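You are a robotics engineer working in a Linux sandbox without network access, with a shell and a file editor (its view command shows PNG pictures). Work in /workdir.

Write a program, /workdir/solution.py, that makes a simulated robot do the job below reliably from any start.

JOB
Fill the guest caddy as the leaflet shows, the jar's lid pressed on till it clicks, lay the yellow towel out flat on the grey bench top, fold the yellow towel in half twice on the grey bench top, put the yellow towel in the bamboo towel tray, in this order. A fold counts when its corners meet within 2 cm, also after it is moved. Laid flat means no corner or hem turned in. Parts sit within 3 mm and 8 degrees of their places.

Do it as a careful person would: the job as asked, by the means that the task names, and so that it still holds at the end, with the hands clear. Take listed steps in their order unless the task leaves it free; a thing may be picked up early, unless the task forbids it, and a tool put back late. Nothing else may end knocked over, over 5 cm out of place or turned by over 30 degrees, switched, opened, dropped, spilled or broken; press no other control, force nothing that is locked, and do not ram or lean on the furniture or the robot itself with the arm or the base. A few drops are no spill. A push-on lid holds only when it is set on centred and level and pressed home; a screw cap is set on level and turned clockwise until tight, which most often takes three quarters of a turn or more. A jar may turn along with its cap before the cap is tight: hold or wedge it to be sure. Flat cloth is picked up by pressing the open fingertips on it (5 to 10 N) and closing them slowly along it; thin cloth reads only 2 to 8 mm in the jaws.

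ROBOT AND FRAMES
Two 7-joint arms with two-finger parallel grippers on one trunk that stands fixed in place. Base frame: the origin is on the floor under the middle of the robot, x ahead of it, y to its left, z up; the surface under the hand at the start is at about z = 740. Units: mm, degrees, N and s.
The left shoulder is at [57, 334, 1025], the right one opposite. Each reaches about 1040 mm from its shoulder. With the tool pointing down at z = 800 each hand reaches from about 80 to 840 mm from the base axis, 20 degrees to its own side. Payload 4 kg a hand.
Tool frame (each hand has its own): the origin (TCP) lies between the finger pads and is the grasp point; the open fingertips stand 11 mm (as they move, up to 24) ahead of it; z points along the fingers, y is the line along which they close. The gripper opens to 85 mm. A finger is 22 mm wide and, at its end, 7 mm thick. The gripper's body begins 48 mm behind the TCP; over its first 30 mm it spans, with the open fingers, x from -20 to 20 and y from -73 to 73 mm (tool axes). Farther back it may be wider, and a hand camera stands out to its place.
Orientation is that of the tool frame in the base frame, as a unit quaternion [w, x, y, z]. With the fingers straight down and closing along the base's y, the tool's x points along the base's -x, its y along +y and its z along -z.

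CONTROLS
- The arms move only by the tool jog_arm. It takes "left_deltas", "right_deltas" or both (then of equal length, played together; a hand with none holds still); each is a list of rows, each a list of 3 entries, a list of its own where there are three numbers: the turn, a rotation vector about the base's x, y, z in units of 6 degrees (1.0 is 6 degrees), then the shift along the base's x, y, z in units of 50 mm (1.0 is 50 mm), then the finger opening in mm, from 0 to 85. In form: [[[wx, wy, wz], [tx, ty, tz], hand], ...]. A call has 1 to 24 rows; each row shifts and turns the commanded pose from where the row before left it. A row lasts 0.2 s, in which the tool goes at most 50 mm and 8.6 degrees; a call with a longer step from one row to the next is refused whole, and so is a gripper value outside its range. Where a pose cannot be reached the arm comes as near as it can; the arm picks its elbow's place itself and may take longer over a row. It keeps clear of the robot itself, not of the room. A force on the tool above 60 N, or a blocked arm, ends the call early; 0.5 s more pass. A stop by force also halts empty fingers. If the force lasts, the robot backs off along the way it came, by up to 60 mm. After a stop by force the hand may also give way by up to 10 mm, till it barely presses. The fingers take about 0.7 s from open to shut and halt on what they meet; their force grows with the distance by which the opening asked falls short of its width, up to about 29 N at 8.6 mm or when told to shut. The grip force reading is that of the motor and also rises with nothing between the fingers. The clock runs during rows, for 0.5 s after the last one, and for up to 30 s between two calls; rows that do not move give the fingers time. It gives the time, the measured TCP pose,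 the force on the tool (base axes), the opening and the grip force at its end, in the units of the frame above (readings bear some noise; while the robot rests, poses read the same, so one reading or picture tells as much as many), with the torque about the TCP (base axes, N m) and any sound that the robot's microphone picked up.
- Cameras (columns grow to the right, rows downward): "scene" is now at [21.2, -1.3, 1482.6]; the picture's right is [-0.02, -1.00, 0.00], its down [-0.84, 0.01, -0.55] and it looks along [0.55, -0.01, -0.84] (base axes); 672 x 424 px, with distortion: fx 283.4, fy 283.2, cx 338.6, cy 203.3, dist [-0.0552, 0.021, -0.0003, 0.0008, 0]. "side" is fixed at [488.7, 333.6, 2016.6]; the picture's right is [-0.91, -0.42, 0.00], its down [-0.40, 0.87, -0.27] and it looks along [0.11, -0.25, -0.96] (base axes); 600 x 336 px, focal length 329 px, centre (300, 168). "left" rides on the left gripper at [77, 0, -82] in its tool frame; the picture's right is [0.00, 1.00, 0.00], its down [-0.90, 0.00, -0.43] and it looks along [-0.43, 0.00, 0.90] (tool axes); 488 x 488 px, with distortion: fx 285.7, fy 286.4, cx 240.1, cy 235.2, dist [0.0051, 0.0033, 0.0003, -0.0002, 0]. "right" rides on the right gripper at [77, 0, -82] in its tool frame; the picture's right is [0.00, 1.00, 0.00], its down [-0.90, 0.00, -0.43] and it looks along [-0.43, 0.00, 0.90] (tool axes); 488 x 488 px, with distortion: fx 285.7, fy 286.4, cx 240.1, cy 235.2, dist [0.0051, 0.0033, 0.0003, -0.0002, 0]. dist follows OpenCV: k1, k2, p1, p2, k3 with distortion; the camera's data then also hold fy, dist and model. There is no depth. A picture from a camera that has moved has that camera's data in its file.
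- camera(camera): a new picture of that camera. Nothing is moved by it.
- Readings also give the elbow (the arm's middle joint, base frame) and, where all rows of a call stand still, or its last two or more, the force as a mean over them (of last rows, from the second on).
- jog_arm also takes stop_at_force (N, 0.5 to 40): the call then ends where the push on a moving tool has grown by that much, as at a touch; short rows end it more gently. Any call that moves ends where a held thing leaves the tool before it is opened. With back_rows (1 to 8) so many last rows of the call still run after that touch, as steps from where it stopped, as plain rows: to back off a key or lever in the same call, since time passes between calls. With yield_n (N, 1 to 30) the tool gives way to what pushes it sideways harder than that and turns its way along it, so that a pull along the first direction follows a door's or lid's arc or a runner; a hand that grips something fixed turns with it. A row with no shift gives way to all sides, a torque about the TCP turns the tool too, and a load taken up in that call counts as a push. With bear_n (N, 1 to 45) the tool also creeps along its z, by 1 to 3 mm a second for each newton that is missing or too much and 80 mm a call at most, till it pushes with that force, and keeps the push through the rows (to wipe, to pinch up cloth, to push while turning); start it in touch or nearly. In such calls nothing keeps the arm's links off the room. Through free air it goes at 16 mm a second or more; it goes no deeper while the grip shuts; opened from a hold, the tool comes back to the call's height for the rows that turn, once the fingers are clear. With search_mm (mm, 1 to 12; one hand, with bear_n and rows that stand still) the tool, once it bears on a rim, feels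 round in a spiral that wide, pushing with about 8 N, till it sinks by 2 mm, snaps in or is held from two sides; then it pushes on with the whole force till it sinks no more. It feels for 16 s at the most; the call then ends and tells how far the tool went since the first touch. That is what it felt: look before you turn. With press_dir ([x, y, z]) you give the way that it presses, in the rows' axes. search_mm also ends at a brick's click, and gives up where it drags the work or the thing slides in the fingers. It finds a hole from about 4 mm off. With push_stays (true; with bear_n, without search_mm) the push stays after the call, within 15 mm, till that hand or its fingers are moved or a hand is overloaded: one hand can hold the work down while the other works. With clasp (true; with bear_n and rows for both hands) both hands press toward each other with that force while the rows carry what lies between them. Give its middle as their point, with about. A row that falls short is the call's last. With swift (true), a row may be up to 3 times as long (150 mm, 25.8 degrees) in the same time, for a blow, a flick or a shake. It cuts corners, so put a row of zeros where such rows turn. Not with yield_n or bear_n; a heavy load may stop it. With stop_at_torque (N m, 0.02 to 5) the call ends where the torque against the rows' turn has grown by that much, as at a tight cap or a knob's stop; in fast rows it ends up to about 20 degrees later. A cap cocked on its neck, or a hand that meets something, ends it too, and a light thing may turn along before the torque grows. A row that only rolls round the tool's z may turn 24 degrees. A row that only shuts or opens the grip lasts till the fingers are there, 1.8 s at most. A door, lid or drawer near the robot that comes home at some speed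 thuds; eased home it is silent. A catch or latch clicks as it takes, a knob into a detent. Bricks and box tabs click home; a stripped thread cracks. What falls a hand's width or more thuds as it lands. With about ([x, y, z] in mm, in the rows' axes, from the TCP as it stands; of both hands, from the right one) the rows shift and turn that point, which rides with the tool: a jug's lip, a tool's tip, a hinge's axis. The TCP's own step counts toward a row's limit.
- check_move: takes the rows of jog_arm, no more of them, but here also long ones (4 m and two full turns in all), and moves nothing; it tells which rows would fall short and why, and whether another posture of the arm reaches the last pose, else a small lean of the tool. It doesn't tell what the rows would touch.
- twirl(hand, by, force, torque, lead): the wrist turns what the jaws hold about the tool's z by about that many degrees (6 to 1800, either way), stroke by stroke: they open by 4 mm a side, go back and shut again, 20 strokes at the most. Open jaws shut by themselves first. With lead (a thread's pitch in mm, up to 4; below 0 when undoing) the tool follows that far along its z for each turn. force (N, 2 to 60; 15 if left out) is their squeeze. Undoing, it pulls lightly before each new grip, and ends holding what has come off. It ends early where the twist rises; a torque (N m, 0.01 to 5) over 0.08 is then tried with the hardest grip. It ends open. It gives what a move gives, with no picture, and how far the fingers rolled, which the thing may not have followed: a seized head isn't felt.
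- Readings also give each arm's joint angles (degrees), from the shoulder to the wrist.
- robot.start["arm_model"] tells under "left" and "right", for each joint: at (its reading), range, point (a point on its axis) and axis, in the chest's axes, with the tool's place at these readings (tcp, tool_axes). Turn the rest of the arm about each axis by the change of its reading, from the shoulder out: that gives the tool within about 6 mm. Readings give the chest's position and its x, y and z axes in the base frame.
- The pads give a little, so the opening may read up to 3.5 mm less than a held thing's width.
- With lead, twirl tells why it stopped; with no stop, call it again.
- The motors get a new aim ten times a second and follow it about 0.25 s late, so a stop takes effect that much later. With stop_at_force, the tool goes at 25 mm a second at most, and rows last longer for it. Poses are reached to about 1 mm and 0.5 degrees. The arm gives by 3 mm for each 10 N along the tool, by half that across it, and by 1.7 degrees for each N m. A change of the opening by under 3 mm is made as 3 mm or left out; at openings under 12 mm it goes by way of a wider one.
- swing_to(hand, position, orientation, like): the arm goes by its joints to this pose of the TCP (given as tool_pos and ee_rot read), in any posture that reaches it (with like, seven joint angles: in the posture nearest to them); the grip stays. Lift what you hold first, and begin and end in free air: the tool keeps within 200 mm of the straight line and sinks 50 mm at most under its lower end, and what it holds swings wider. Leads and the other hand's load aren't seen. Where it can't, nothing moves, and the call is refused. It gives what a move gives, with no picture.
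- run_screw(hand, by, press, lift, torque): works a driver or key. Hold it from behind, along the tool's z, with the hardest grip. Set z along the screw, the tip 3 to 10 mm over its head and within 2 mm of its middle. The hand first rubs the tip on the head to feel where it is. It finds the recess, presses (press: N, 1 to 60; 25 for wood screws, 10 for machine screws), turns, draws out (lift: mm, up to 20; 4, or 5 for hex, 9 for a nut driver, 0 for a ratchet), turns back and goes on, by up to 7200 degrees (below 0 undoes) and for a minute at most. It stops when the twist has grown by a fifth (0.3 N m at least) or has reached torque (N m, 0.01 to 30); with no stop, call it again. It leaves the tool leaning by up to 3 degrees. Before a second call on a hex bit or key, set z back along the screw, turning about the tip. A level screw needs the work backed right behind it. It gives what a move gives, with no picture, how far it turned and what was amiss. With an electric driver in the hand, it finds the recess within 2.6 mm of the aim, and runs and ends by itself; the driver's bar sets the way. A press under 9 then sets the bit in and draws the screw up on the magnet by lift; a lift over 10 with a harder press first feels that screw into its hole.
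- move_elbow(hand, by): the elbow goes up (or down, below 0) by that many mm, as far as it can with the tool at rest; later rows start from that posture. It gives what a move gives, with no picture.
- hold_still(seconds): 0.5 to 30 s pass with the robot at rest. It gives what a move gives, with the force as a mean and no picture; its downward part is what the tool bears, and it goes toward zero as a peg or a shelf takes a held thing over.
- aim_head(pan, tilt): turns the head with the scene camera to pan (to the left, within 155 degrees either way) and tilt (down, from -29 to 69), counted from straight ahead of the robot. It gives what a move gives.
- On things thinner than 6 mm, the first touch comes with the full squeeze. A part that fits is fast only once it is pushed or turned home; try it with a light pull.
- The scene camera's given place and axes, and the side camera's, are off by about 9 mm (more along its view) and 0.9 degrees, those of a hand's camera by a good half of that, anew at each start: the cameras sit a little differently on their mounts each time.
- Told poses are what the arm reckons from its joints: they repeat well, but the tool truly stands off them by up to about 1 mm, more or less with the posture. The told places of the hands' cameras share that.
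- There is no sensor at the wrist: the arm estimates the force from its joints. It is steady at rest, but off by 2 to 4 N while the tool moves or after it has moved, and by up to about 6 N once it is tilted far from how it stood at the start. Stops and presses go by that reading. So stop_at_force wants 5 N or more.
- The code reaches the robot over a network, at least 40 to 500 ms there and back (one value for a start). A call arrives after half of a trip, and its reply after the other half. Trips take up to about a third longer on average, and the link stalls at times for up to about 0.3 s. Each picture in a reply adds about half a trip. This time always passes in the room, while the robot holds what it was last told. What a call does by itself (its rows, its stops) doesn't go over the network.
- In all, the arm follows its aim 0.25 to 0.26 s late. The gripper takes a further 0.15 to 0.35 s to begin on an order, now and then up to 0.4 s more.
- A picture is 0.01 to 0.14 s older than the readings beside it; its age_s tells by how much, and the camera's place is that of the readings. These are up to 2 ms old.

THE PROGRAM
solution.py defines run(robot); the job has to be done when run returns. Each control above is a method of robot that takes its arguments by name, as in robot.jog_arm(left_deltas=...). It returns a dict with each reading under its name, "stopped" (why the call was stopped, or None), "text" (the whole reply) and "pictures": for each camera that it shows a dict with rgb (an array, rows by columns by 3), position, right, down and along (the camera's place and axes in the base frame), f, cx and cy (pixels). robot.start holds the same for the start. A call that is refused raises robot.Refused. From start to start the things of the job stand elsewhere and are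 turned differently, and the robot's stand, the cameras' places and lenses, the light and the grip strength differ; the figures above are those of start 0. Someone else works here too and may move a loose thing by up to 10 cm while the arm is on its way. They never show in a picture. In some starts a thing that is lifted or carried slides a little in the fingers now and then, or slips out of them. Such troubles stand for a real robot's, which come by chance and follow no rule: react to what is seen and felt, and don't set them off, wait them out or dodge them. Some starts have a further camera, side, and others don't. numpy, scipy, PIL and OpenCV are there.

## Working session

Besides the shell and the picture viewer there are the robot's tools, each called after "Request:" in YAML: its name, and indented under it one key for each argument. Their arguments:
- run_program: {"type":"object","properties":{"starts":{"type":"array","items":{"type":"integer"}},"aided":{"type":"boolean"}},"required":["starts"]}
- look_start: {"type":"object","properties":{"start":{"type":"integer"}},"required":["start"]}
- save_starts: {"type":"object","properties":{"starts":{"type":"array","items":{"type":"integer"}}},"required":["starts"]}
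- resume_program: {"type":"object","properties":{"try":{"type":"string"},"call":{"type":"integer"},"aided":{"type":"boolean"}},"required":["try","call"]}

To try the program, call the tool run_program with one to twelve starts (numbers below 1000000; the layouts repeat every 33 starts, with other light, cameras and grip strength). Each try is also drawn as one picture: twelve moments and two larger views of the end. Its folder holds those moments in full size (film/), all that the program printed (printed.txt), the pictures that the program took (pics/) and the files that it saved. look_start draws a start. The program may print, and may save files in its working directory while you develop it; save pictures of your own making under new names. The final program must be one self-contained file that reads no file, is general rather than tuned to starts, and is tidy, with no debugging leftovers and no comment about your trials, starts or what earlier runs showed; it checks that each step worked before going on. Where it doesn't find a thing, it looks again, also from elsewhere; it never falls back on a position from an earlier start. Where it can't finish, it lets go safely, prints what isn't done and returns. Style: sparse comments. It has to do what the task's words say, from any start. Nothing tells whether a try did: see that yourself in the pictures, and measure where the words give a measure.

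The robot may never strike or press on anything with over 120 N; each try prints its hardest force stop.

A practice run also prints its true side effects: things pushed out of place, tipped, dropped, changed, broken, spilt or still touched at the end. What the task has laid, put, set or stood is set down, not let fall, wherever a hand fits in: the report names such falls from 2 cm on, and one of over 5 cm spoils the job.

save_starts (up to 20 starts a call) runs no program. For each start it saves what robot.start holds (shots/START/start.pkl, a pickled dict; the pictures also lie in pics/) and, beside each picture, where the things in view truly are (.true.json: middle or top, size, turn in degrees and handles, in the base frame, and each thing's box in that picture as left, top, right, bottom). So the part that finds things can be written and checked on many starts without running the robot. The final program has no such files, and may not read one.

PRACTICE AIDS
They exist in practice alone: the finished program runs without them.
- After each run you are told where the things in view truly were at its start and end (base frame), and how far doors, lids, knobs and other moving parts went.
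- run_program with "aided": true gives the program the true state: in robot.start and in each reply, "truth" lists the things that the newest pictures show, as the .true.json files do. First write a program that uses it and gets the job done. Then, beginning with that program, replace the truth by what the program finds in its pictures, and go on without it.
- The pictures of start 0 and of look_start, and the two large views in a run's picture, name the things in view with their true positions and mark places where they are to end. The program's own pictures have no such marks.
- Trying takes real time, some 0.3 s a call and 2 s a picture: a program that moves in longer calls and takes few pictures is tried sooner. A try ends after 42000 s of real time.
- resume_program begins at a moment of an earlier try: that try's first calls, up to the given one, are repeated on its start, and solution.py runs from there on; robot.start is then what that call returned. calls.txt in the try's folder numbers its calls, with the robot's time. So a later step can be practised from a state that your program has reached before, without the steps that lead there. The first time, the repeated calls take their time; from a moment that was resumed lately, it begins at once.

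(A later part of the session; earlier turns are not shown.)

View /workdir/v/a.png

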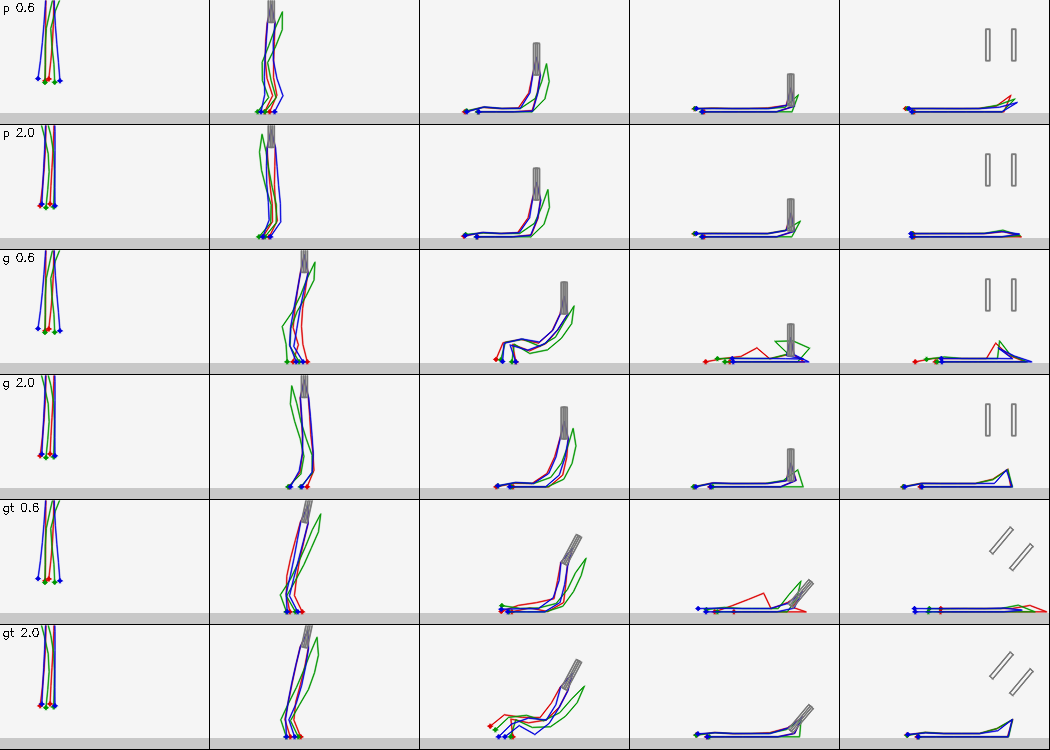

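```bash
cd /workdir; ls; ls dev; wc -l dev/p*.py; cat dev/build.sh; cat dev/p10_core.py
```

```text
dev
pics
runs
shots
solution.py
start0
toy
v
base0.py
build.sh
cal0.npy
cal1.npy
dev_common.py
exp.py
fake15.py
fake3.py
fake8.py
g.sh
geo0.py
kin0.py
lg.sh
mock.py
mockall.sh
mont.py
off.py
old2_p50.py
old3_p50.py
old_p50.py
ov.py
p10_core.py
p20_vision.py
p25_bench.py
p30_parts.py
p35_caddy.py
p40_outline.py
p50_cloth.py
p55_towel.py
pick.py
sheet.py
strip.py
t1.py
t10.py
t11.py
t12.py
t13.py
t14.py
t15.py
t2.py
t3.py
t4.py
t5.py
t6.py
t7.py
t8.py
t9.py
tl.py
x1.py
x10.py
x11.py
x12.py
x13.py
x14.py
x15.py
x2.py
x3.py
x4.py
x5.py
x6.py
x7.py
x8.py
x9.py
xlib.py
  477 dev/p10_core.py
  142 dev/p20_vision.py
   20 dev/p25_bench.py
  229 dev/p30_parts.py
  285 dev/p35_caddy.py
  124 dev/p40_outline.py
  165 dev/p50_cloth.py
  279 dev/p55_towel.py
   17 dev/pick.py
 1738 total
#!/bin/bash
# build.sh EXPERIMENT : parts + dev logging + experiment
cd /workdir; cat dev/p[1-8][0-9]_*.py dev/dev_common.py dev/$1 > solution.py
"""Fills the guest caddy, then lays out, folds and puts away the yellow towel.

Lengths are in mm and angles in degrees, in the base frame unless a name says otherwise.
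"""
import copy
import functools
import itertools
from collections import namedtuple

import cv2
import numpy as np
from scipy.ndimage import gaussian_filter1d, maximum_filter1d, minimum_filter1d
from scipy.optimize import least_squares
from scipy.spatial.transform import Rotation

X, Y, Z = np.eye(3)
DOWN = np.diag([-1.0, 1.0, -1.0])
BENCH_WIDTH, BENCH_DEPTH = 1140.0, 780.0
CAMERA_AT = np.array([77.0, 0.0, -82.0])
CAMERA_TILT = 25.5
JOINT_STEP = 10.0
TOOL_BALLS = np.array([[0, 0, -260, 48], [0, 0, -210, 46], [0, 0, -165, 46], [0, 0, -120, 42], [0, 30, -70, 36],
                       [0, -30, -70, 36], [0, 22, -20, 22], [0, -22, -20, 22], [0, 14, 10, 15], [0, -14, 10, 15],
                       [82, 0, -93, 32], [52, 24, -180, 28], [52, -24, -180, 28]], float)


class Trouble(Exception):
    """A step did not work out."""


# ---------------------------------------------------------------- geometry

def vec(*parts):
    return np.hstack(parts).astype(float)


def norm(v):
    return float(np.linalg.norm(v))


def unit(v):
    return np.asarray(v, float) / max(norm(v), 1e-9)


def turn(axis, degrees):
    return cv2.Rodrigues(np.asarray(axis, float) * np.radians(degrees))[0]


def rotvec(R):
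    return Rotation.from_matrix(R).as_rotvec(degrees=True)


def heading(v):
    return float(np.degrees(np.arctan2(v[1], v[0])))


def toward(degrees):
    return turn(Z, degrees) @ X


def wrap(degrees, period=360.0):
    return (degrees + period / 2) % period - period / 2


def orthonormal(M):
    u, _, v = np.linalg.svd(M)
    return u @ v


def facing(yaw, pitch=0.0):
    """Tool axes with the camera behind a hand that faces yaw; pitch swings the fingers forward."""
    return turn(Z, yaw) @ turn(Y, -pitch) @ DOWN


def tip_ahead(opening):
    return float(np.interp(opening, [0, 20, 40, 60, 85], [24, 24, 22.5, 19, 11]))


class Pose(namedtuple("Pose", "p R")):
    def __matmul__(self, other):
        return Pose(self.p + self.R @ other.p, self.R @ other.R)

    def inverse(self):
        return Pose(-self.R.T @ self.p, self.R.T)

    def apply(self, points):
        return np.asarray(points, float) @ self.R.T + self.p

    def shifted(self, by):
        return Pose(self.p + by, self.R)

    def at_height(self, z):
        return Pose(vec(self.p[:2], z), self.R)

    def blend(self, other, t):
        return Pose(self.p + t * (other.p - self.p), turn(rotvec(other.R @ self.R.T), t) @ self.R)

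    def steps_to(self, other, step, angle):
        return max(norm(other.p - self.p) / step, norm(rotvec(other.R @ self.R.T)) / angle)

    @property
    def yaw(self):
        return heading(self.R[:, 0])


def standing(x, y, z, yaw=0.0):
    return Pose(vec(x, y, z), turn(Z, yaw))


# ---------------------------------------------------------------- arms

class Chain:
    """Kinematics of one arm."""

    def __init__(self, model, chest):
        self.limits = np.array(model["range"], float)
        self.at = np.array(model["at"], float)
        self.points = np.array(model["point"], float) + chest
        self.axes = np.array([unit(a) for a in model["axis"]])
        self.tool = Pose(vec(model["tcp"]) + chest, orthonormal(np.array(model["tool_axes"]).T))
        self.upright, points, axes = self.forward(np.zeros(7))
        self.signs = np.sign(axes.sum(1))
        self.shoulder = vec(points[0, :2], points[1, 2])
        self.lengths = np.diff(vec(points[1::2, 2], self.upright.p[2]))

    def forward(self, q):
        R, t, points, axes = np.eye(3), np.zeros(3), [], []
        for point, axis, angle in zip(self.points, self.axes, q - self.at):
            points.append(R @ point + t)
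            axes.append(R @ axis)
            R = R @ turn(axis, angle)
            t = points[-1] - R @ point
        return Pose(t, R) @ self.tool, np.array(points), np.array(axes)

    def settle(self, q, goal, rounds):
        """Least joint motion onto a pose, as the arm's own controller makes it."""
        for _ in range(rounds):
            pose, points, axes = self.forward(q)
            error = np.concatenate([goal.p - pose.p, 300 * cv2.Rodrigues(goal.R @ pose.R.T)[0].ravel()])
            if norm(error) < 1:
                break
            J = np.vstack([np.cross(axes, pose.p - points).T, 300 * axes.T])
            q = q + np.degrees(J.T @ np.linalg.solve(J @ J.T + 50 * np.eye(6), error))
        return q, norm(error)

    def follow(self, q, poses):
        """Joint angles along straight moves through the poses, or None if out of reach."""
        track, here = [q], self.forward(q)[0]
        for goal in poses:
            count = int(here.steps_to(goal, 40, 10)) + 1
            for i in range(count):
                q, error = self.settle(q, here.blend(goal, (i + 1) / count), 5)
                if error > 3:
                    return None
                track.append(q)
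            here = goal
        return track

    def stations(self, q, poses):
        """Joint angles at each of the poses in turn."""
        return [q := self.follow(q, [pose])[-1] for pose in poses]

    def postures(self, goal):
        """Joint angles that reach a pose, for several places of the elbow."""
        upper, fore, hand = self.lengths
        wrist = goal.p - hand * goal.R[:, 2] - self.shoulder
        span = norm(wrist)
        if not 240 < span < upper + fore - 0.5:
            return
        along = wrist / span
        up = unit(Z - along * along[2])
        foot = (upper ** 2 - fore ** 2 + span ** 2) / (2 * span)
        for swivel in range(-75, 76, 15):
            elbow = along * foot + turn(along, swivel) @ up * np.sqrt(upper ** 2 - foot ** 2)
            u, f = unit(elbow), unit(wrist - elbow)
            bend = np.degrees(np.arccos(np.clip(u @ f, -1, 1)))
            x = unit(f - u * (u @ f))
            shoulder = np.column_stack([x, np.cross(u, x), u])
            rest = (shoulder @ turn(Y, bend)).T @ goal.R @ self.upright.R.T
            for a, b in itertools.product(self.twists(shoulder), self.twists(rest)):
                q = wrap(vec(a, bend, b) * self.signs)
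                if self.margin(q) > 0 and abs(q[0]) < 120 and abs(q[2]) < 130:
                    q, error = self.settle(q, goal, 8)
                    if error < 3:
                        yield q

    @staticmethod
    def twists(R):
        a = vec(heading(R[:2, 2]), np.degrees(np.arccos(np.clip(R[2, 2], -1, 1))), heading((-R[2, 0], R[2, 1])))
        return a, a * [1, -1, 1] + [180, 0, 180]

    def margin(self, q):
        return min((q - self.limits[:, 0]).min(), (self.limits[:, 1] - q).min())

    def body(self, q):
        """Balls (x, y, z, radius) that stand for the arm and its gripper."""
        pose, points, _ = self.forward(q)
        links = np.vstack([np.linspace(self.shoulder, points[3], 7)[:-1], np.linspace(points[3], points[5], 6)])
        return np.vstack([np.c_[links, np.full(12, 48.0)], np.c_[pose.apply(TOOL_BALLS[:, :3]), TOOL_BALLS[:, 3]]])


def apart(a, b):
    return float((np.linalg.norm(a[:, None, :3] - b[:, :3], axis=2) - a[:, 3:] - b[:, 3]).min())


class Hand:
    """One arm and its gripper."""

    def __init__(self, rig, name):
        self.rig, self.name = rig, name
        self.side = 1 if name == "left" else -1
        self.chain = Chain(rig.state["arm_model"][name], vec(rig.state["chest position"]))
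        self.grip = 85.0 if self.opening > 80 else 0.0
        self.mount, self.grey = np.zeros(6), None

    def reading(self, key):
        return self.rig.state[f"{self.name}_{key}"]

    @property
    def pose(self):
        w, x, y, z = self.reading("ee_rot")
        return Pose(vec(self.reading("tool_pos")), Rotation.from_quat([x, y, z, w]).as_matrix())

    @property
    def joints(self):
        return vec(self.reading("joint angles"))

    @property
    def opening(self):
        return self.reading("opening")

    @property
    def force(self):
        return vec(self.reading("contact_force"))

    def awkwardness(self, q):
        bench = self.rig.bench
        pose, points, _ = self.chain.forward(q)
        elbow, wrist = points[3], points[5]
        gap = min(*bench.room([elbow, wrist, *pose.apply([[0, 0, -150], CAMERA_AT])]) - [50, 46, 42, 25],
                  min(elbow[2], wrist[2]) - bench.z - 100)
        balls = pose.apply(TOOL_BALLS[:, :3])
        near = min([(shape.distance(at, balls) - TOOL_BALLS[:, 3]).min() for shape, at in self.rig.obstacles], default=np.inf)
        return (max(0, 40 - gap) ** 2 / 120 + max(0, 18 - near) ** 2 / 25
                + max(0, 14 - self.chain.margin(q)) ** 2 / 12 + max(0, 10 - abs(q[1])) / 10
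                + max(0, 210 - norm(elbow[:2])) / 10 + max(0, 130 - self.side * elbow[1]) / 40)

    def strain(self, track):
        """How awkward a run of postures is, not counting a way out of the first; from 10 on it is not safe."""
        if track is None:
            return np.inf
        costs = [self.awkwardness(q) for q in track]
        while len(costs) > 1 and costs[1] < costs[0] + 0.05:
            del costs[0]
        jump = np.abs(np.diff(track, axis=0)).max() if len(track) > 1 else 0
        return max(costs) + max(0, jump - 22) / 3

    def eased(self, pose, axis=None):
        """The pose, leant about the fingertips just enough to be well within reach."""
        upper, fore, hand = self.chain.lengths
        tips = pose.apply([0, 0, 24])
        axis = unit(np.cross(tips - self.chain.shoulder, Z)) if axis is None else axis
        for lean in sorted(range(-60, 80, 2), key=abs):
            R = turn(axis, lean) @ pose.R
            wrist = tips - (hand + 24) * R[:, 2] - self.chain.shoulder
            span = norm(wrist)
            if 290 < span < 708:
                inner = np.degrees(np.arccos((span ** 2 + fore ** 2 - upper ** 2) / (2 * span * fore)))
                forearm = turn(unit(np.cross(Z, wrist)), inner) @ unit(wrist)
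                if forearm @ R[:, 2] > np.cos(np.radians(103)):
                    return Pose(tips - 24 * R[:, 2], R)
        return pose

    def clear(self, track):
        """Whether a run of postures keeps away from the other arm as it stands."""
        other = self.rig.other(self)
        there = other.chain.body(other.joints)
        gaps = [apart(self.chain.body(q), there) for q in track]
        return min(gaps) > min(12, gaps[0] - 2)

    def ways(self, poses, limit=10.0):
        """Strain and first joint angles of the ways through the poses, best first."""
        found = []
        for q in self.chain.postures(poses[0]):
            if (q[5] > -25 or self.joints[5] < 0) and self.awkwardness(q) < limit:
                strain = max(self.awkwardness(q), self.strain(self.chain.follow(q, poses[1:])))
                if strain < limit:
                    found.append((strain, q))
        return sorted(found, key=lambda way: way[0] + norm(way[1] - self.joints) / 400)

    def can_swing(self, a, b):
        track = [a + (b - a) * t for t in np.linspace(0, 1, int(np.abs(b - a).max() / 10) + 2)]
        places = np.array([self.chain.forward(q)[0].p for q in track])
        line = np.linspace(places[0], places[-1], len(places))
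        return (self.strain(track) < 10 and self.clear(track) and (places - line)[:, 2].min() > -20
                and np.linalg.norm(places - line, axis=1).max() < 70)

    def swing(self, goal, q):
        x, y, z, w = Rotation.from_matrix(goal.R).as_quat()
        self.rig.call("swing_to", hand=self.name, position=goal.p.tolist(), orientation=[w, x, y, z], like=q.tolist())
        if self.rig.stopped:
            raise Trouble(self.rig.stopped)

    def swing_route(self, a, b, depth=3):
        """Postures that keep a swing from a to b near the straight line."""
        if self.can_swing(a, b):
            return [b]
        if depth == 0:
            return None
        middle = (a + b) / 2
        place = (self.chain.forward(a)[0].p + self.chain.forward(b)[0].p) / 2
        middle, error = self.chain.settle(middle, Pose(place, self.chain.forward(middle)[0].R), 12)
        if error > 3:
            return None
        first, second = self.swing_route(a, middle, depth - 1), self.swing_route(middle, b, depth - 1)
        return first and second and first + second

    def route(self, goal, then=(), heed=True):
        """Strain, arrival posture and swings (none for a straight move) of the best way to a pose."""
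        track = self.chain.follow(self.joints, [goal])
        best = np.inf, None, []
        if track is not None and (not heed or self.clear(track)):
            best = max(self.strain(track), self.strain(self.chain.follow(track[-1], then))), track[-1], []
        for strain, q in self.ways([goal, *then], min(10, best[0] - 1.5)) if best[0] > 2 else ():
            swings = self.swing_route(self.joints, q) if heed else [q]
            if swings:
                return strain + 1.5, q, swings
        return best

    def travel(self, goal, then=(), grip=None):
        """Goes through free air to a pose, in a posture that also suits the poses after it."""
        strain, _, swings = self.route(goal, then)
        if strain >= 10:
            raise Trouble(f"the {self.name} hand has no safe way to {goal.p.round()}")
        for q in swings:
            self.swing(goal if q is swings[-1] else self.chain.forward(q)[0], q)
        if not swings:
            self.move(goal, grip=grip)
        elif grip is not None:
            self.set_grip(grip)

    def move(self, *poses, grip=None, **options):
        if grip is not None:
            self.grip = float(grip)
        self.rig.move({self: poses}, **options)

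    def shift(self, by, **options):
        self.move(self.pose.shifted(by), **options)

    def home_in(self, goal, within=0.45, tries=5):
        for _ in range(tries):
            if norm((self.pose.p - goal.p)[:2]) < within and self.pose.steps_to(goal, 1.5, 0.5) < 1:
                return
            self.move(goal)

        if opening != self.grip:
            self.grip = float(opening)
            self.stay(1)

    def stay(self, rows, **options):
        self.rig.play({self: [(self.pose, self.grip)] * rows}, **options)

    def park(self):
        self.travel(self.eased(Pose(self.rig.bench.at(170, self.side * 360, 280), facing(self.side * 80))))

    def look(self):
        view = View(self.rig.picture(self.name), self)
        if self.grey is None:
            self.grey = view.grey(self.rig.bench)
        return view

    def look_at(self, target, yaw, pitch, distance):
        """Takes a picture with a point in the middle of the part that the fingers leave free."""
        for aside, more in itertools.product((0, -25, 25, -50, 50), (0, 12, -12, 24)):
            R = facing(yaw + aside, pitch + more)
            pose = Pose(target - R @ (CAMERA_AT + distance * turn(Y, -10) @ Z), R)
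            if self.route(pose)[0] < 5:
                self.travel(pose, grip=85)
                return self.look()
        raise Trouble(f"the {self.name} hand cannot look at {target.round()}")


class Rig:
    """The robot, with its newest readings."""

    def __init__(self, robot):
        self.robot = robot
        self.state = dict(robot.start)
        self.stopped, self.text = None, ""
        self.bench, self.obstacles = None, []
        self.hands = self.left, self.right = Hand(self, "left"), Hand(self, "right")

    def call(self, control, **arguments):
        try:
            reply = getattr(self.robot, control)(**arguments)
        except self.robot.Refused as refusal:
            raise Trouble(f"{control} was refused: {refusal}") from refusal
        self.state.update(reply)
        self.stopped, self.text = reply.get("stopped"), reply.get("text", "")
        return reply

    def picture(self, camera):
        return self.call("camera", camera=camera)["pictures"][camera]

    def wait(self, seconds):
        self.call("hold_still", seconds=seconds)

    def other(self, hand):
        return self.left if hand is self.right else self.right

    def play(self, tracks, **options):
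        """Plays a list of (pose, opening) for each hand, one entry to a row."""
        rows = {}
        for hand, track in tracks.items():
            before = [hand.pose] + [pose for pose, _ in track]
            rows[f"{hand.name}_deltas"] = [
                [(rotvec(b.R @ a.R.T) / 6).tolist(), ((b.p - a.p) / 50).tolist(), float(np.clip(opening, 0, 85))]
                for a, (b, opening) in zip(before, track)]
            hand.grip = float(track[-1][1])
        for first in range(0, len(track), 24):
            self.call("jog_arm", **{key: value[first:first + 24] for key, value in rows.items()}, **options)
            if self.stopped:
                break

    def move(self, paths, step=40.0, angle=8.0, may_stop=False, **options):
        """Moves the hands together, in straight lines through equally many poses."""
        paths = {hand: [hand.pose, *path] for hand, path in paths.items()}
        legs = [max(path[i].steps_to(path[i + 1], step, angle) for path in paths.values())
                for i in range(len(next(iter(paths.values()))) - 1)]
        marks = np.cumsum([0, *np.maximum(legs, 1e-6)])

        def pose_at(hand, time):
            t = np.interp(time, marks, np.arange(len(marks)))
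            i = min(int(t), len(legs) - 1)
            return paths[hand][i].blend(paths[hand][i + 1], t - i)

        # Rows that ask for fast joints make the arm throw its elbow outward, so they are shortened.
        times = np.linspace(0, marks[-1], int(np.ceil(marks[-1])) + 1)
        effort = np.ones(len(times) - 1)
        for hand in paths:
            track = [hand.joints]
            for time in times[1:]:
                track.append(hand.chain.settle(track[-1], pose_at(hand, time), 5)[0])
            effort = np.maximum(effort, np.abs(np.diff(track, axis=0)).max(1) / JOINT_STEP)
        spent = np.cumsum([0, *np.minimum(effort, 4)])
        times = np.interp(np.linspace(0, spent[-1], int(np.ceil(spent[-1] - 1e-6)) + 1)[1:], spent, times)
        self.play({hand: [(pose_at(hand, time), hand.grip) for time in times] for hand in paths}, **options)
        if self.stopped and not may_stop and "stop_at_force" not in options:
            raise Trouble(self.stopped)
        for hand, path in paths.items():
            if not self.stopped and "bear_n" not in options and hand.pose.steps_to(path[-1], 15, 6) > 1:
                raise Trouble(f"the {hand.name} hand fell short of {path[-1].p.round()}")


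class Bench:
    """The bench top, which has walls at its sides and back."""

    def __init__(self, front, left, z):
        self.front, self.left, self.z = front, left, z

    @property
    def right(self):
        return self.left - BENCH_WIDTH

    @property
    def middle(self):
        return self.left - BENCH_WIDTH / 2

    def at(self, x, y, height=0.0):
        return vec(self.front + x, self.middle + y, self.z + height)

    def room(self, points):
        """How far points are from the walls, and from whatever leans on the back one."""
        x, y, z = np.transpose(points)
        back = self.front + np.minimum(BENCH_DEPTH, 585 + 0.7 * (z - self.z))
        return np.minimum(BENCH_WIDTH / 2 - abs(y - self.middle), back - x)
```

```bash
cd /workdir; cat dev/p20_vision.py dev/p25_bench.py dev/p40_outline.py dev/p50_cloth.py
```

```text
# ---------------------------------------------------------------- pictures

def block(x, y, z):
    return np.array(list(itertools.product(x, y, z)), float)


def gripper_blocks(opening, knuckle_width=20):
    """Corners of convex parts that enclose the gripper, in the tool frame."""
    half, tip = opening / 2, tip_ahead(opening)
    parts = [block((-21, 21), (-45, 45), (-80, -46)), block((-38, 38), (-45, 45), (-150, -80))]
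    for s in (-1, 1):
        knuckle = block((-knuckle_width, knuckle_width), (s * half, s * (half + 27)), (tip - 52, tip - 40))
        parts.append(np.vstack([block((-11, 11), (s * half, s * (half + 8)), (tip,)),
                                block((-11, 11), (s * half, s * (half + 14)), (tip - 40,))]))
        parts.append(np.vstack([knuckle, block((-20, 20), (s * 10, s * (62 + half / 4)), (-80,))]))
    return parts


class View:
    """A picture and the geometry of its camera."""

    def __init__(self, picture, hand=None):
        self.rgb = picture["rgb"].astype(np.float32)
        self.told = Pose(vec(picture["position"]),
                         orthonormal(np.array([picture["right"], picture["down"], picture["along"]]).T))
        self.focal = vec(picture["f"], picture.get("fy", picture["f"]))
        self.centre = vec(picture["cx"], picture["cy"])
        self.dist = vec(picture.get("dist", np.zeros(5)))
        self.hand = hand
        self.free = np.ones(self.rgb.shape[:2], np.uint8)
        if hand:
            self.tool = hand.pose
            for part in gripper_blocks(hand.opening):
                self.hide(self.tool.apply(part), 14)

    def camera(self, mount=None):
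        if self.hand is None:
            return self.told
        mount = self.hand.mount if mount is None else mount
        return self.told @ Pose(mount[:3], turn(mount[3:], 1))

    def project(self, points, mount=None):
        eye = self.camera(mount)
        local = (np.asarray(points, float) - eye.p) @ eye.R
        x, y = np.moveaxis(np.clip(local[..., :2] / np.maximum(local[..., 2:], 5), -2.5, 2.5), -1, 0)
        k1, k2, p1, p2, _ = self.dist
        r = x * x + y * y
        gain = 1 + k1 * r + k2 * r * r
        bent = [x * gain + 2 * p1 * x * y + p2 * (r + 2 * x * x), y * gain + p1 * (r + 2 * y * y) + 2 * p2 * x * y]
        return np.stack(bent, -1) * self.focal + self.centre

    def locate(self, pixels, z):
        """Where the rays through the pixels meet a level plane."""
        eye = self.camera()
        flat = cv2.undistortPoints((np.reshape(pixels, (-1, 1, 2)) - self.centre) / self.focal, np.eye(3), self.dist)
        rays = np.c_[flat[:, 0], np.ones(len(flat))] @ eye.R.T
        return eye.p + rays * ((z - eye.p[2]) / np.minimum(rays[:, 2:], -1e-3))

    def hide(self, points, margin=2):
        hull = cv2.convexHull(self.project(points).round().astype(np.int32))
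        cv2.fillPoly(self.free, [hull], 0)
        cv2.polylines(self.free, [hull], True, 0, margin)

    def read(self, image, pixels, how=cv2.INTER_LINEAR):
        pixels = np.asarray(pixels, np.float32)
        return cv2.remap(image, pixels.reshape(len(pixels), -1, 2), None, how).reshape(pixels.shape[:-1] + image.shape[2:])

    def shows(self, pixels):
        inside = ((pixels > 3) & (pixels < np.array(self.free.shape[::-1]) - 4)).all(-1)
        return inside & (self.read(self.free, pixels, cv2.INTER_NEAREST) > 0)

    def grey(self, bench):
        """The colour in which this picture shows the bench top."""
        grid = Grid(bench.front + 30, bench.front + 580, bench.right + 30, bench.left - 30, 10)
        pixels = self.project(grid.points(bench.z))
        colours = self.read(self.rgb, pixels)[self.shows(pixels)]
        dull = colours[(np.ptp(colours, axis=1) < 0.25 * colours.max(1)) & (colours.max(1) > 50)]
        return np.median(dull if len(dull) > 20 else self.rgb.reshape(-1, 3), axis=0) + 1

    def chroma(self):
        """Hue and saturation as a point in the plane, with the bench's grey at its origin."""
        hue, saturation, _ = cv2.split(cv2.cvtColor(cv2.blur(self.rgb, (3, 3)) / self.hand.grey, cv2.COLOR_RGB2HSV))
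        return np.dstack(cv2.polarToCart(saturation, hue, angleInDegrees=True))

    def edge_distances(self):
        """For each of 8 directions, how many pixels away the nearest edge runs that way."""
        smooth = cv2.GaussianBlur(self.rgb, (0, 0), 0.8)
        dx, dy = cv2.Sobel(smooth, -1, 1, 0), cv2.Sobel(smooth, -1, 0, 1)
        channel = (dx ** 2 + dy ** 2).argmax(2)[..., None]
        dx, dy = (np.take_along_axis(d, channel, 2)[..., 0] for d in (dx, dy))
        edges = cv2.Canny(dx.astype(np.int16), dy.astype(np.int16), 12, 24, L2gradient=True) > 0
        direction = np.degrees(np.arctan2(dy, dx)) + 90
        return np.array([cv2.distanceTransform((~edges | (np.abs(wrap(direction - 22.5 * i, 180)) > 24)).astype(np.uint8),
                                               cv2.DIST_L2, 3) for i in range(8)])

    def edge_match(self, pixels, tangents, slack):
        """How well edges run through the pixels, give or take slack times the tangents' length."""
        direction = np.round(np.arctan2(tangents[..., 1], tangents[..., 0]) * 8 / np.pi).astype(int) % 8
        column, row = np.moveaxis(np.clip(pixels + 0.5, 0, np.array(self.free.shape[::-1]) - 1).astype(int), -1, 0)
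        tolerance = 1 + 0.7 * slack * np.median(np.linalg.norm(tangents[0], axis=-1))
        return 1 / (1 + (self.edge_distances[direction, row, column] / tolerance) ** 2)

    def trace(self, pose, contour, mount=None):
        """A contour's pixels and normals, and which of them are in sight."""
        pixels = self.project(pose.apply(contour[:, :3]), mount)
        normals = (self.project(pose.apply(contour[:, :3] + contour[:, 3:]), mount) - pixels) @ [[0, -1], [1, 0]]
        return pixels, normals / (np.linalg.norm(normals, axis=1, keepdims=True) + 1e-9), self.shows(pixels[None])[0]

    def nearest_edges(self, pixels, normals, reach):
        """The strongest edge within reach along each normal, and whether there is one."""
        steps = np.arange(-reach - 0.75, reach + 0.76, 0.25)
        probes = pixels[:, None] + steps[:, None] * normals[:, None]
        profile = sum(self.read(self.rgb, probes + side * normals[:, None, ::-1] * [1, -1], cv2.INTER_CUBIC) for side in (-1, 0, 1))
        slope = np.linalg.norm(profile[:, 4:] - profile[:, :-4], axis=2) / 3
        before, here, after = slope[:, :-2], slope[:, 1:-1], slope[:, 2:]
        peaks = here * ((here >= before) & (here >= after)) / (1 + (steps[3:-3] / reach) ** 2)
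        at = np.arange(len(pixels)), peaks.argmax(1)
        between = 0.125 * (before[at] - after[at]) / np.minimum(before[at] - 2 * here[at] + after[at], -1e-6)
        return pixels + normals * (steps[3:-3][at[1]] + between)[:, None], peaks[at] > 3

    def plan(self, grid, z):
        """The picture laid out on a level plane, and where it is valid."""
        pixels = self.project(grid.points(z))
        return self.read(self.rgb, pixels), self.shows(pixels)


class Grid:
    """Cells of a plan view; rows run along x and columns along y."""

    def __init__(self, x0, x1, y0, y1, cell):
        self.origin, self.cell = vec(x0, y0), cell
        self.shape = int((x1 - x0) / cell) + 1, int((y1 - y0) / cell) + 1

    def place(self, cells):
        return self.origin + np.asarray(cells, float) * self.cell

    def points(self, z):
        return np.dstack([self.place(np.dstack(np.indices(self.shape))), np.full(self.shape, z)])


def find_bench(views, z=740.0):
    """The bench, from the shadow lines at the foot of its side walls and the drop at its front edge."""
    grid = Grid(30, 900, -900, 900, 3)
    depth, width = 160, int(BENCH_WIDTH / 3)
    sides = fronts = 0
    for view in views:
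        slack = 6 if view.hand else 45
        rgb, valid = view.plan(grid, z)
        light = cv2.GaussianBlur(np.log(rgb.mean(2) + 10), (0, 0), 1.2)
        valid = cv2.erode(valid.astype(np.uint8), np.ones((15, 15)))
        lines = np.cumsum(valid * np.clip(np.minimum(np.roll(light, 7, 1), np.roll(light, -7, 1)) - light, 0, 0.2), 0)
        drops = np.cumsum(valid * np.clip(np.roll(light, -2, 0) - np.roll(light, 2, 0), -0.4, 0.4), 1)
        lines = gaussian_filter1d(maximum_filter1d(lines[depth:] - lines[:-depth], slack // 3 + 1, 1), slack / 6 + 1, 1)
        sides += lines[:, width:] + lines[:, :-width]
        fronts += gaussian_filter1d((drops[:, width:] - drops[:, :-width])[:-depth], slack / 12 + 0.5, 0)
    column = (3 * sides + fronts).max(0).argmax()
    front, right = grid.place([fronts[:, column].argmax(), column])
    return Bench(front, right + BENCH_WIDTH, z)


# ---------------------------------------------------------------- seeing the towel

TOWEL_SHORT, TOWEL_LONG = 294.0, 392.0
Corner = namedtuple("Corner", "p inward angle sides")


class Quad(namedtuple("Quad", "points corners gap")):
    """Far left, near left, near right and far right; corners has None where the outline has no square one."""

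    @property
    def sides(self):
        """Lengths of the left, near, right and far side."""
        return np.linalg.norm(np.roll(self.points, -1, 0) - self.points, axis=1)

    @property
    def yaw(self):
        return heading(self.points[0] - self.points[1] + self.points[3] - self.points[2])


def yellowness(rgb, grey):
    """Above 1 for the towel, below 1 for wood; glare pales them both."""
    r, g, b = np.moveaxis(rgb / grey, -1, 0)
    return (np.minimum(r, g) - b) / (np.maximum(r, g) + 0.08) / np.interp(rgb[..., 0], [190, 245], [0.41, 0.315])


def fit_line(points):
    middle = points.mean(0)
    along = np.linalg.svd(points - middle, full_matrices=False)[2][0]
    return middle, along * np.sign(along @ (points[-1] - points[0]))


def cross(a, b):
    return a[..., 0] * b[..., 1] - a[..., 1] * b[..., 0]


def meet(first, second):
    (p, u), (q, v) = first, second
    return p + u * cross(q - p, v) / cross(u, v)


def see_towel(views, bench, z, cell=1.5):
    """The outline of the largest yellow patch, laid on a level plane."""
    grid = Grid(bench.front - 60, bench.front + BENCH_DEPTH - 60, bench.right, bench.left, cell)
    score, seen = np.zeros(grid.shape), np.zeros(grid.shape, bool)
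    for view in views:
        rgb, valid = view.plan(grid, z)
        fresh = valid & ~seen
        score[fresh] = yellowness(rgb[fresh], view.grey(bench))
        seen |= valid
    core = cv2.morphologyEx((score > 1).astype(np.uint8), cv2.MORPH_OPEN, np.ones((3, 3)))
    count, labels = cv2.connectedComponents(cv2.dilate(core, np.ones((5, 5))) & (score > 0.6))
    weight = np.bincount(labels[core > 0], minlength=count)
    if weight.max() * cell ** 2 < 2500:
        return None
    mask = (labels == weight.argmax()).astype(np.uint8)
    cells = max(cv2.findContours(mask, cv2.RETR_EXTERNAL, cv2.CHAIN_APPROX_NONE)[0], key=len)[:, 0, ::-1]
    blind = cv2.dilate((~seen).astype(np.uint8), np.ones((7, 7)), borderValue=1)[tuple(cells.T)] > 0
    return Outline(gaussian_filter1d(grid.place(cells), 1.2, axis=0, mode="wrap"), blind)


class Outline:
    """The towel's silhouette as an anticlockwise rim with a point at each millimetre; blind marks where sight ends."""

    def __init__(self, rim, blind):
        run = np.cumsum(np.linalg.norm(rim - np.roll(rim, 1, 0), axis=1))
        marks = np.arange(run[0], run[-1])
        self.rim = np.c_[np.interp(marks, run, rim[:, 0]), np.interp(marks, run, rim[:, 1])]
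        self.blind = np.interp(marks, run, blind) > 0
        if cross(self.rim, np.roll(self.rim, -1, 0)).sum() < 0:
            self.rim, self.blind = self.rim[::-1], self.blind[::-1]
        self.area = cross(self.rim, np.roll(self.rim, -1, 0)).sum() / 2
        self.middle = self.rim.mean(0)
        self.corners = self.find_corners()

    def depth(self, point):
        """How far inside the silhouette a point lies."""
        return cv2.pointPolygonTest(self.rim.astype(np.float32), tuple(map(float, point[:2])), True)

    def straight_run(self, start, way):
        """The rim points from one of them on, as far as they keep to a line."""
        order = (start + way * np.arange(min(450, len(self.rim) // 2))) % len(self.rim)
        points, end = self.rim[order], 20
        while end + 5 < len(points) and not self.blind[order[end:end + 5]].any():
            chord = unit(points[end + 5] - points[3])
            if np.abs(cross(points[3:end + 5] - points[3], chord)).max() > 2.5 + end / 70:
                break
            end += 5
        return points[3:end]

    def find_corners(self):
        back, ahead = np.roll(self.rim, 20, 0) - self.rim, np.roll(self.rim, -20, 0) - self.rim
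        angles = np.degrees(np.arctan2(cross(ahead, back), (ahead * back).sum(1))) % 360
        sharpest = minimum_filter1d(angles, 31, mode="wrap")
        clear = ~maximum_filter1d(self.blind, 41, mode="wrap")
        corners = []
        for i in np.flatnonzero((angles == sharpest) & (angles < 140) & clear):
            runs = [self.straight_run(i, way) for way in (1, -1)]
            (_, u), (_, v) = lines = [fit_line(run[:50]) for run in runs]
            tip = meet(*lines) if abs(cross(u, v)) > 0.3 else self.rim[i]
            tip = tip if norm(tip - self.rim[i]) < 8 else self.rim[i]
            angle = np.degrees(np.arccos(np.clip(u @ v, -1, 1)))
            corners.append(Corner(tip, heading(u + v), angle, [run[-1] - tip for run in runs]))
        return corners

    def quad(self):
        box = cv2.boxPoints(cv2.minAreaRect(self.rim.astype(np.float32)))
        yaw = wrap(heading(box[1] - box[0]), 90)
        points, corners = [], []
        for outward in yaw + np.array([45, 135, 225, 315]):
            tip = self.rim[(self.rim @ toward(outward)[:2]).argmax()]
            corner = next((c for c in self.corners if norm(c.p - tip) < 10 and abs(c.angle - 90) < 20), None)
            points.append(corner.p if corner else tip)
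            corners.append(corner)
        polygon = np.float32(points)
        gap = max(abs(cv2.pointPolygonTest(polygon, tuple(p), True)) for p in self.rim[::4].tolist())
        return Quad(np.array(points), corners, np.inf if self.blind.any() else gap)

    def short_hems(self):
        """Pairs of square corners with a short hem between them, which runs anticlockwise."""
        square = [c for c in self.corners if abs(c.angle - 90) < 18]
        return [(a, b) for a, b in itertools.permutations(square, 2) if -30 < norm(b.p - a.p) - TOWEL_SHORT < 12
                and abs(wrap(heading(b.p - a.p) - a.inward + 45)) < 15 and abs(wrap(heading(a.p - b.p) - b.inward - 45)) < 15]


# ---------------------------------------------------------------- handling cloth

LEANS = {0: 0, 16: 1.6, -16: 1.6, 30: 3, -30: 3}
HOVER = 130.0
PRESS = {"press_dir": [0, 0, -1]}
Spot = namedtuple("Spot", "p height along")


def flat(degrees):
    return toward(degrees)[:2]


class Pinch(namedtuple("Pinch", "p along thickness opening dip follow bias", defaults=(3.0, 52.0, 0.0, True, 0.0))):
    """Fingers that close on the line along, which points into the cloth; the outer one may dip to the bench beside it."""

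    @classmethod
    def on_hem(cls, corner, side):
        """A single layer only gathers along a hem; side is -1 for the one clockwise of the corner's middle line."""
        pinch = cls(None, None, bias=side * corner.angle / 2)
        spot = pinch.spot(corner.p, 0, corner.inward)
        return pinch._replace(p=spot.p, along=spot.along)

    def spot(self, corner, height, inward):
        """Where the fingertips are when the pinched corner is at a place."""
        along = inward + self.bias
        return Spot(corner + 31 * flat(along) + 11 * flat(along - 90 * np.sign(self.bias)), height, along)

    @property
    def sweep(self):
        """The hand follows its outer finger, so that the inner one keeps the rest of the towel in place."""
        return toward(self.along) * self.follow * (self.opening / 2 - 4)


class Hold:
    """A pinch, with the side that the hand faces and its lean about the closing line."""

    def __init__(self, hand, pinch, twist, lean):
        self.hand, self.pinch, self.twist, self.lean = hand, pinch, twist, lean
        down = self.pose(Spot(pinch.p, pinch.thickness + 2, pinch.along), level=pinch.opening > 0)
        R = turn(toward(pinch.along + 90), -np.degrees(pinch.dip / (pinch.opening + 7))) @ down.R
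        self.down = Pose(down.apply([0, 0, 24]) - 24 * R[:, 2] - pinch.dip / 2 * Z, R)

    def pose(self, spot, level=False):
        """The tool's pose with the fingertips at a spot."""
        R = facing(spot.along + self.twist, self.lean)
        tips = vec(spot.p, self.hand.rig.bench.z + spot.height)
        pose = self.hand.eased(Pose(tips - 24 * R[:, 2], R), R[:, 1] if level else None)
        return pose.shifted(Z * 11 * np.abs(pose.R[2, :2]).sum())

    @property
    def place(self):
        return self.hand.pose.apply([0, 0, 24])[:2]

    @property
    def along(self):
        return self.hand.pose.R[:, 1] * -np.sign(self.twist)


class Fingers:
    """Pinches, carries and drags cloth. A path is a function that gives the spots for a hold."""

    def __init__(self, rig):
        self.rig, self.holds = rig, {}

    def plan(self, pinches, path):
        """The cost of the best holds for the pinches, and those holds with their poses."""
        @functools.cache
        def option(hand, twist, lean):
            if hand in pinches:
                hold = Hold(hand, pinches[hand], twist, lean)
                poses = [hand.eased(hold.down.shifted(HOVER * Z)), hold.down, *map(hold.pose, path(hold))]
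                strain, q, _ = hand.route(poses[0], poses[1:], heed=len(pinches) == 1)
            else:
                hold, q = self.holds[hand], hand.joints
                poses = [hand.pose, hand.pose, *map(hold.pose, path(hold))]
                track = hand.chain.follow(q, poses)
                strain = min(hand.strain(track), 9) if track else np.inf
            return strain, hold, poses, strain < 10 and [hand.chain.body(q) for q in hand.chain.stations(q, poses)]

        hands = [hand for hand in self.rig.hands[::-1] if hand in pinches or hand in self.holds]
        manners = [((twist, lean), cost) for twist in (90, -90) for lean, cost in LEANS.items()]
        choices = itertools.product(*[manners if hand in pinches else [((0, 0), 0)] for hand in hands])
        best, chosen = np.inf, None
        for choice in sorted(choices, key=lambda choice: sum(cost for _, cost in choice)):
            cost = sum(cost for _, cost in choice)
            if cost >= best:
                break
            options = [option(hand, *manner) for hand, (manner, _) in zip(hands, choice)]
            if all(bodies for *_, bodies in options):
                gap = min(map(apart, options[0][3], options[1][3])) if len(hands) == 2 else np.inf
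                cost += sum(strain for strain, *_ in options) + max(0, 30 - gap) / 5
                if gap > 12 and cost < best:
                    best, chosen = cost, [(hold, poses) for _, hold, poses, _ in options if hold.hand in pinches]
        return best, chosen

    def reach(self, path, *choices):
        """Sets the fingers down for the first choice of pinches that comes easily, else for the best one."""
        best, chosen = np.inf, None
        for rank, pinches in enumerate(choices):
            if best > 4 + 3 * rank:
                cost, holds = self.plan(pinches, path)
                if cost + 3 * rank < best:
                    best, chosen = cost + 3 * rank, holds
        if chosen is None:
            raise Trouble("the towel cannot be taken there")
        report("plan", round(best, 1), [(h.hand.name, h.twist, h.lean, round(h.pinch.bias), h.pinch.p) for h, _ in chosen])
        for hold, poses in chosen:
            other = self.rig.other(hold.hand)
            if other not in self.holds and hold.hand.route(poses[0], poses[1:])[0] >= 10:
                other.park()
            hold.hand.travel(poses[0], poses[1:], grip=hold.pinch.opening)
            self.holds[hold.hand] = hold
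        self.rig.move({hold.hand: [hold.down.shifted(30 * Z), hold.down] for hold, _ in chosen}, step=25)
        return [hold for hold, _ in chosen]

    def pinch(self, path, *choices, force=10):
        holds = self.reach(path, *choices)
        steps = np.linspace(0, 1, 8)
        for _ in range(2):
            self.rig.play({hold.hand: [(hold.hand.pose, hold.pinch.opening)] * 3 for hold in holds}, bear_n=force, **PRESS)
            self.rig.play({hold.hand: [(hold.hand.pose.shifted(went * hold.pinch.sweep), hold.pinch.opening * (1 - shut))
                                       for went, shut in zip([0, *steps, 1], [*steps, 1, 1])] for hold in holds},
                          bear_n=force, **PRESS)
            if self.rig.stopped:
                self.rig.play({hold.hand: [(hold.hand.pose, hold.hand.opening * (1 - shut)) for shut in (*steps, 1)]
                               for hold in holds}, bear_n=force, **PRESS)
            report("pinched", [hold.hand.opening for hold in holds])
            holds = [hold for hold in holds if hold.hand.opening < 2.2]
            if not holds:
                return
            for hold in holds:
                hold.hand.shift(15 * Z, grip=10)
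                hold.hand.move(hold.down.shifted(15 * Z), grip=hold.pinch.opening)
                hold.hand.move(hold.down)
        raise Trouble("the pinch caught no cloth")

    def carry(self, path, part=slice(None), step=35, **options):
        self.rig.move({hand: [hold.pose(spot) for spot in path(hold)[part]] for hand, hold in self.holds.items()},
                      step=step, **options)

    def shake(self, by):
        self.rig.play({hand: [(hand.pose.shifted(sign * by), 0) for sign in (1, -1, 1, -1, 0)] for hand in self.holds}, swift=True)

    def release(self, *hands):
        """Undoes the pinch, so that the gathered cloth unrolls outward."""
        holds = [self.holds[hand] for hand in hands]
        self.rig.play({hold.hand: [(hold.hand.pose.shifted(-t * norm(hold.pinch.sweep) * unit(hold.along * [1, 1, 0])),
                                    16 + t * (hold.pinch.opening - 16)) for t in np.linspace(0, 1, 6)] for hold in holds})
        self.withdraw(*hands)

    def withdraw(self, *hands):
        self.rig.move({hand: [hand.pose.shifted(30 * Z), hand.eased(hand.pose.shifted(HOVER * Z))] for hand in hands})
        for hand in hands:
            self.holds.pop(hand, None)

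    def drag(self, strokes, thickness=3.0):
        """Presses shut fingers on the cloth and slides it from one point to another."""
        def path(hold):
            return [Spot(p, thickness + 2, 0) for p in np.linspace(*strokes[hold.hand], 4)[1:]]

        self.reach(path, {hand: Pinch(start, 0, thickness, 0) for hand, (start, _) in strokes.items()})
        self.carry(path, step=10, bear_n=5, **PRESS)
        self.withdraw(*strokes)
```

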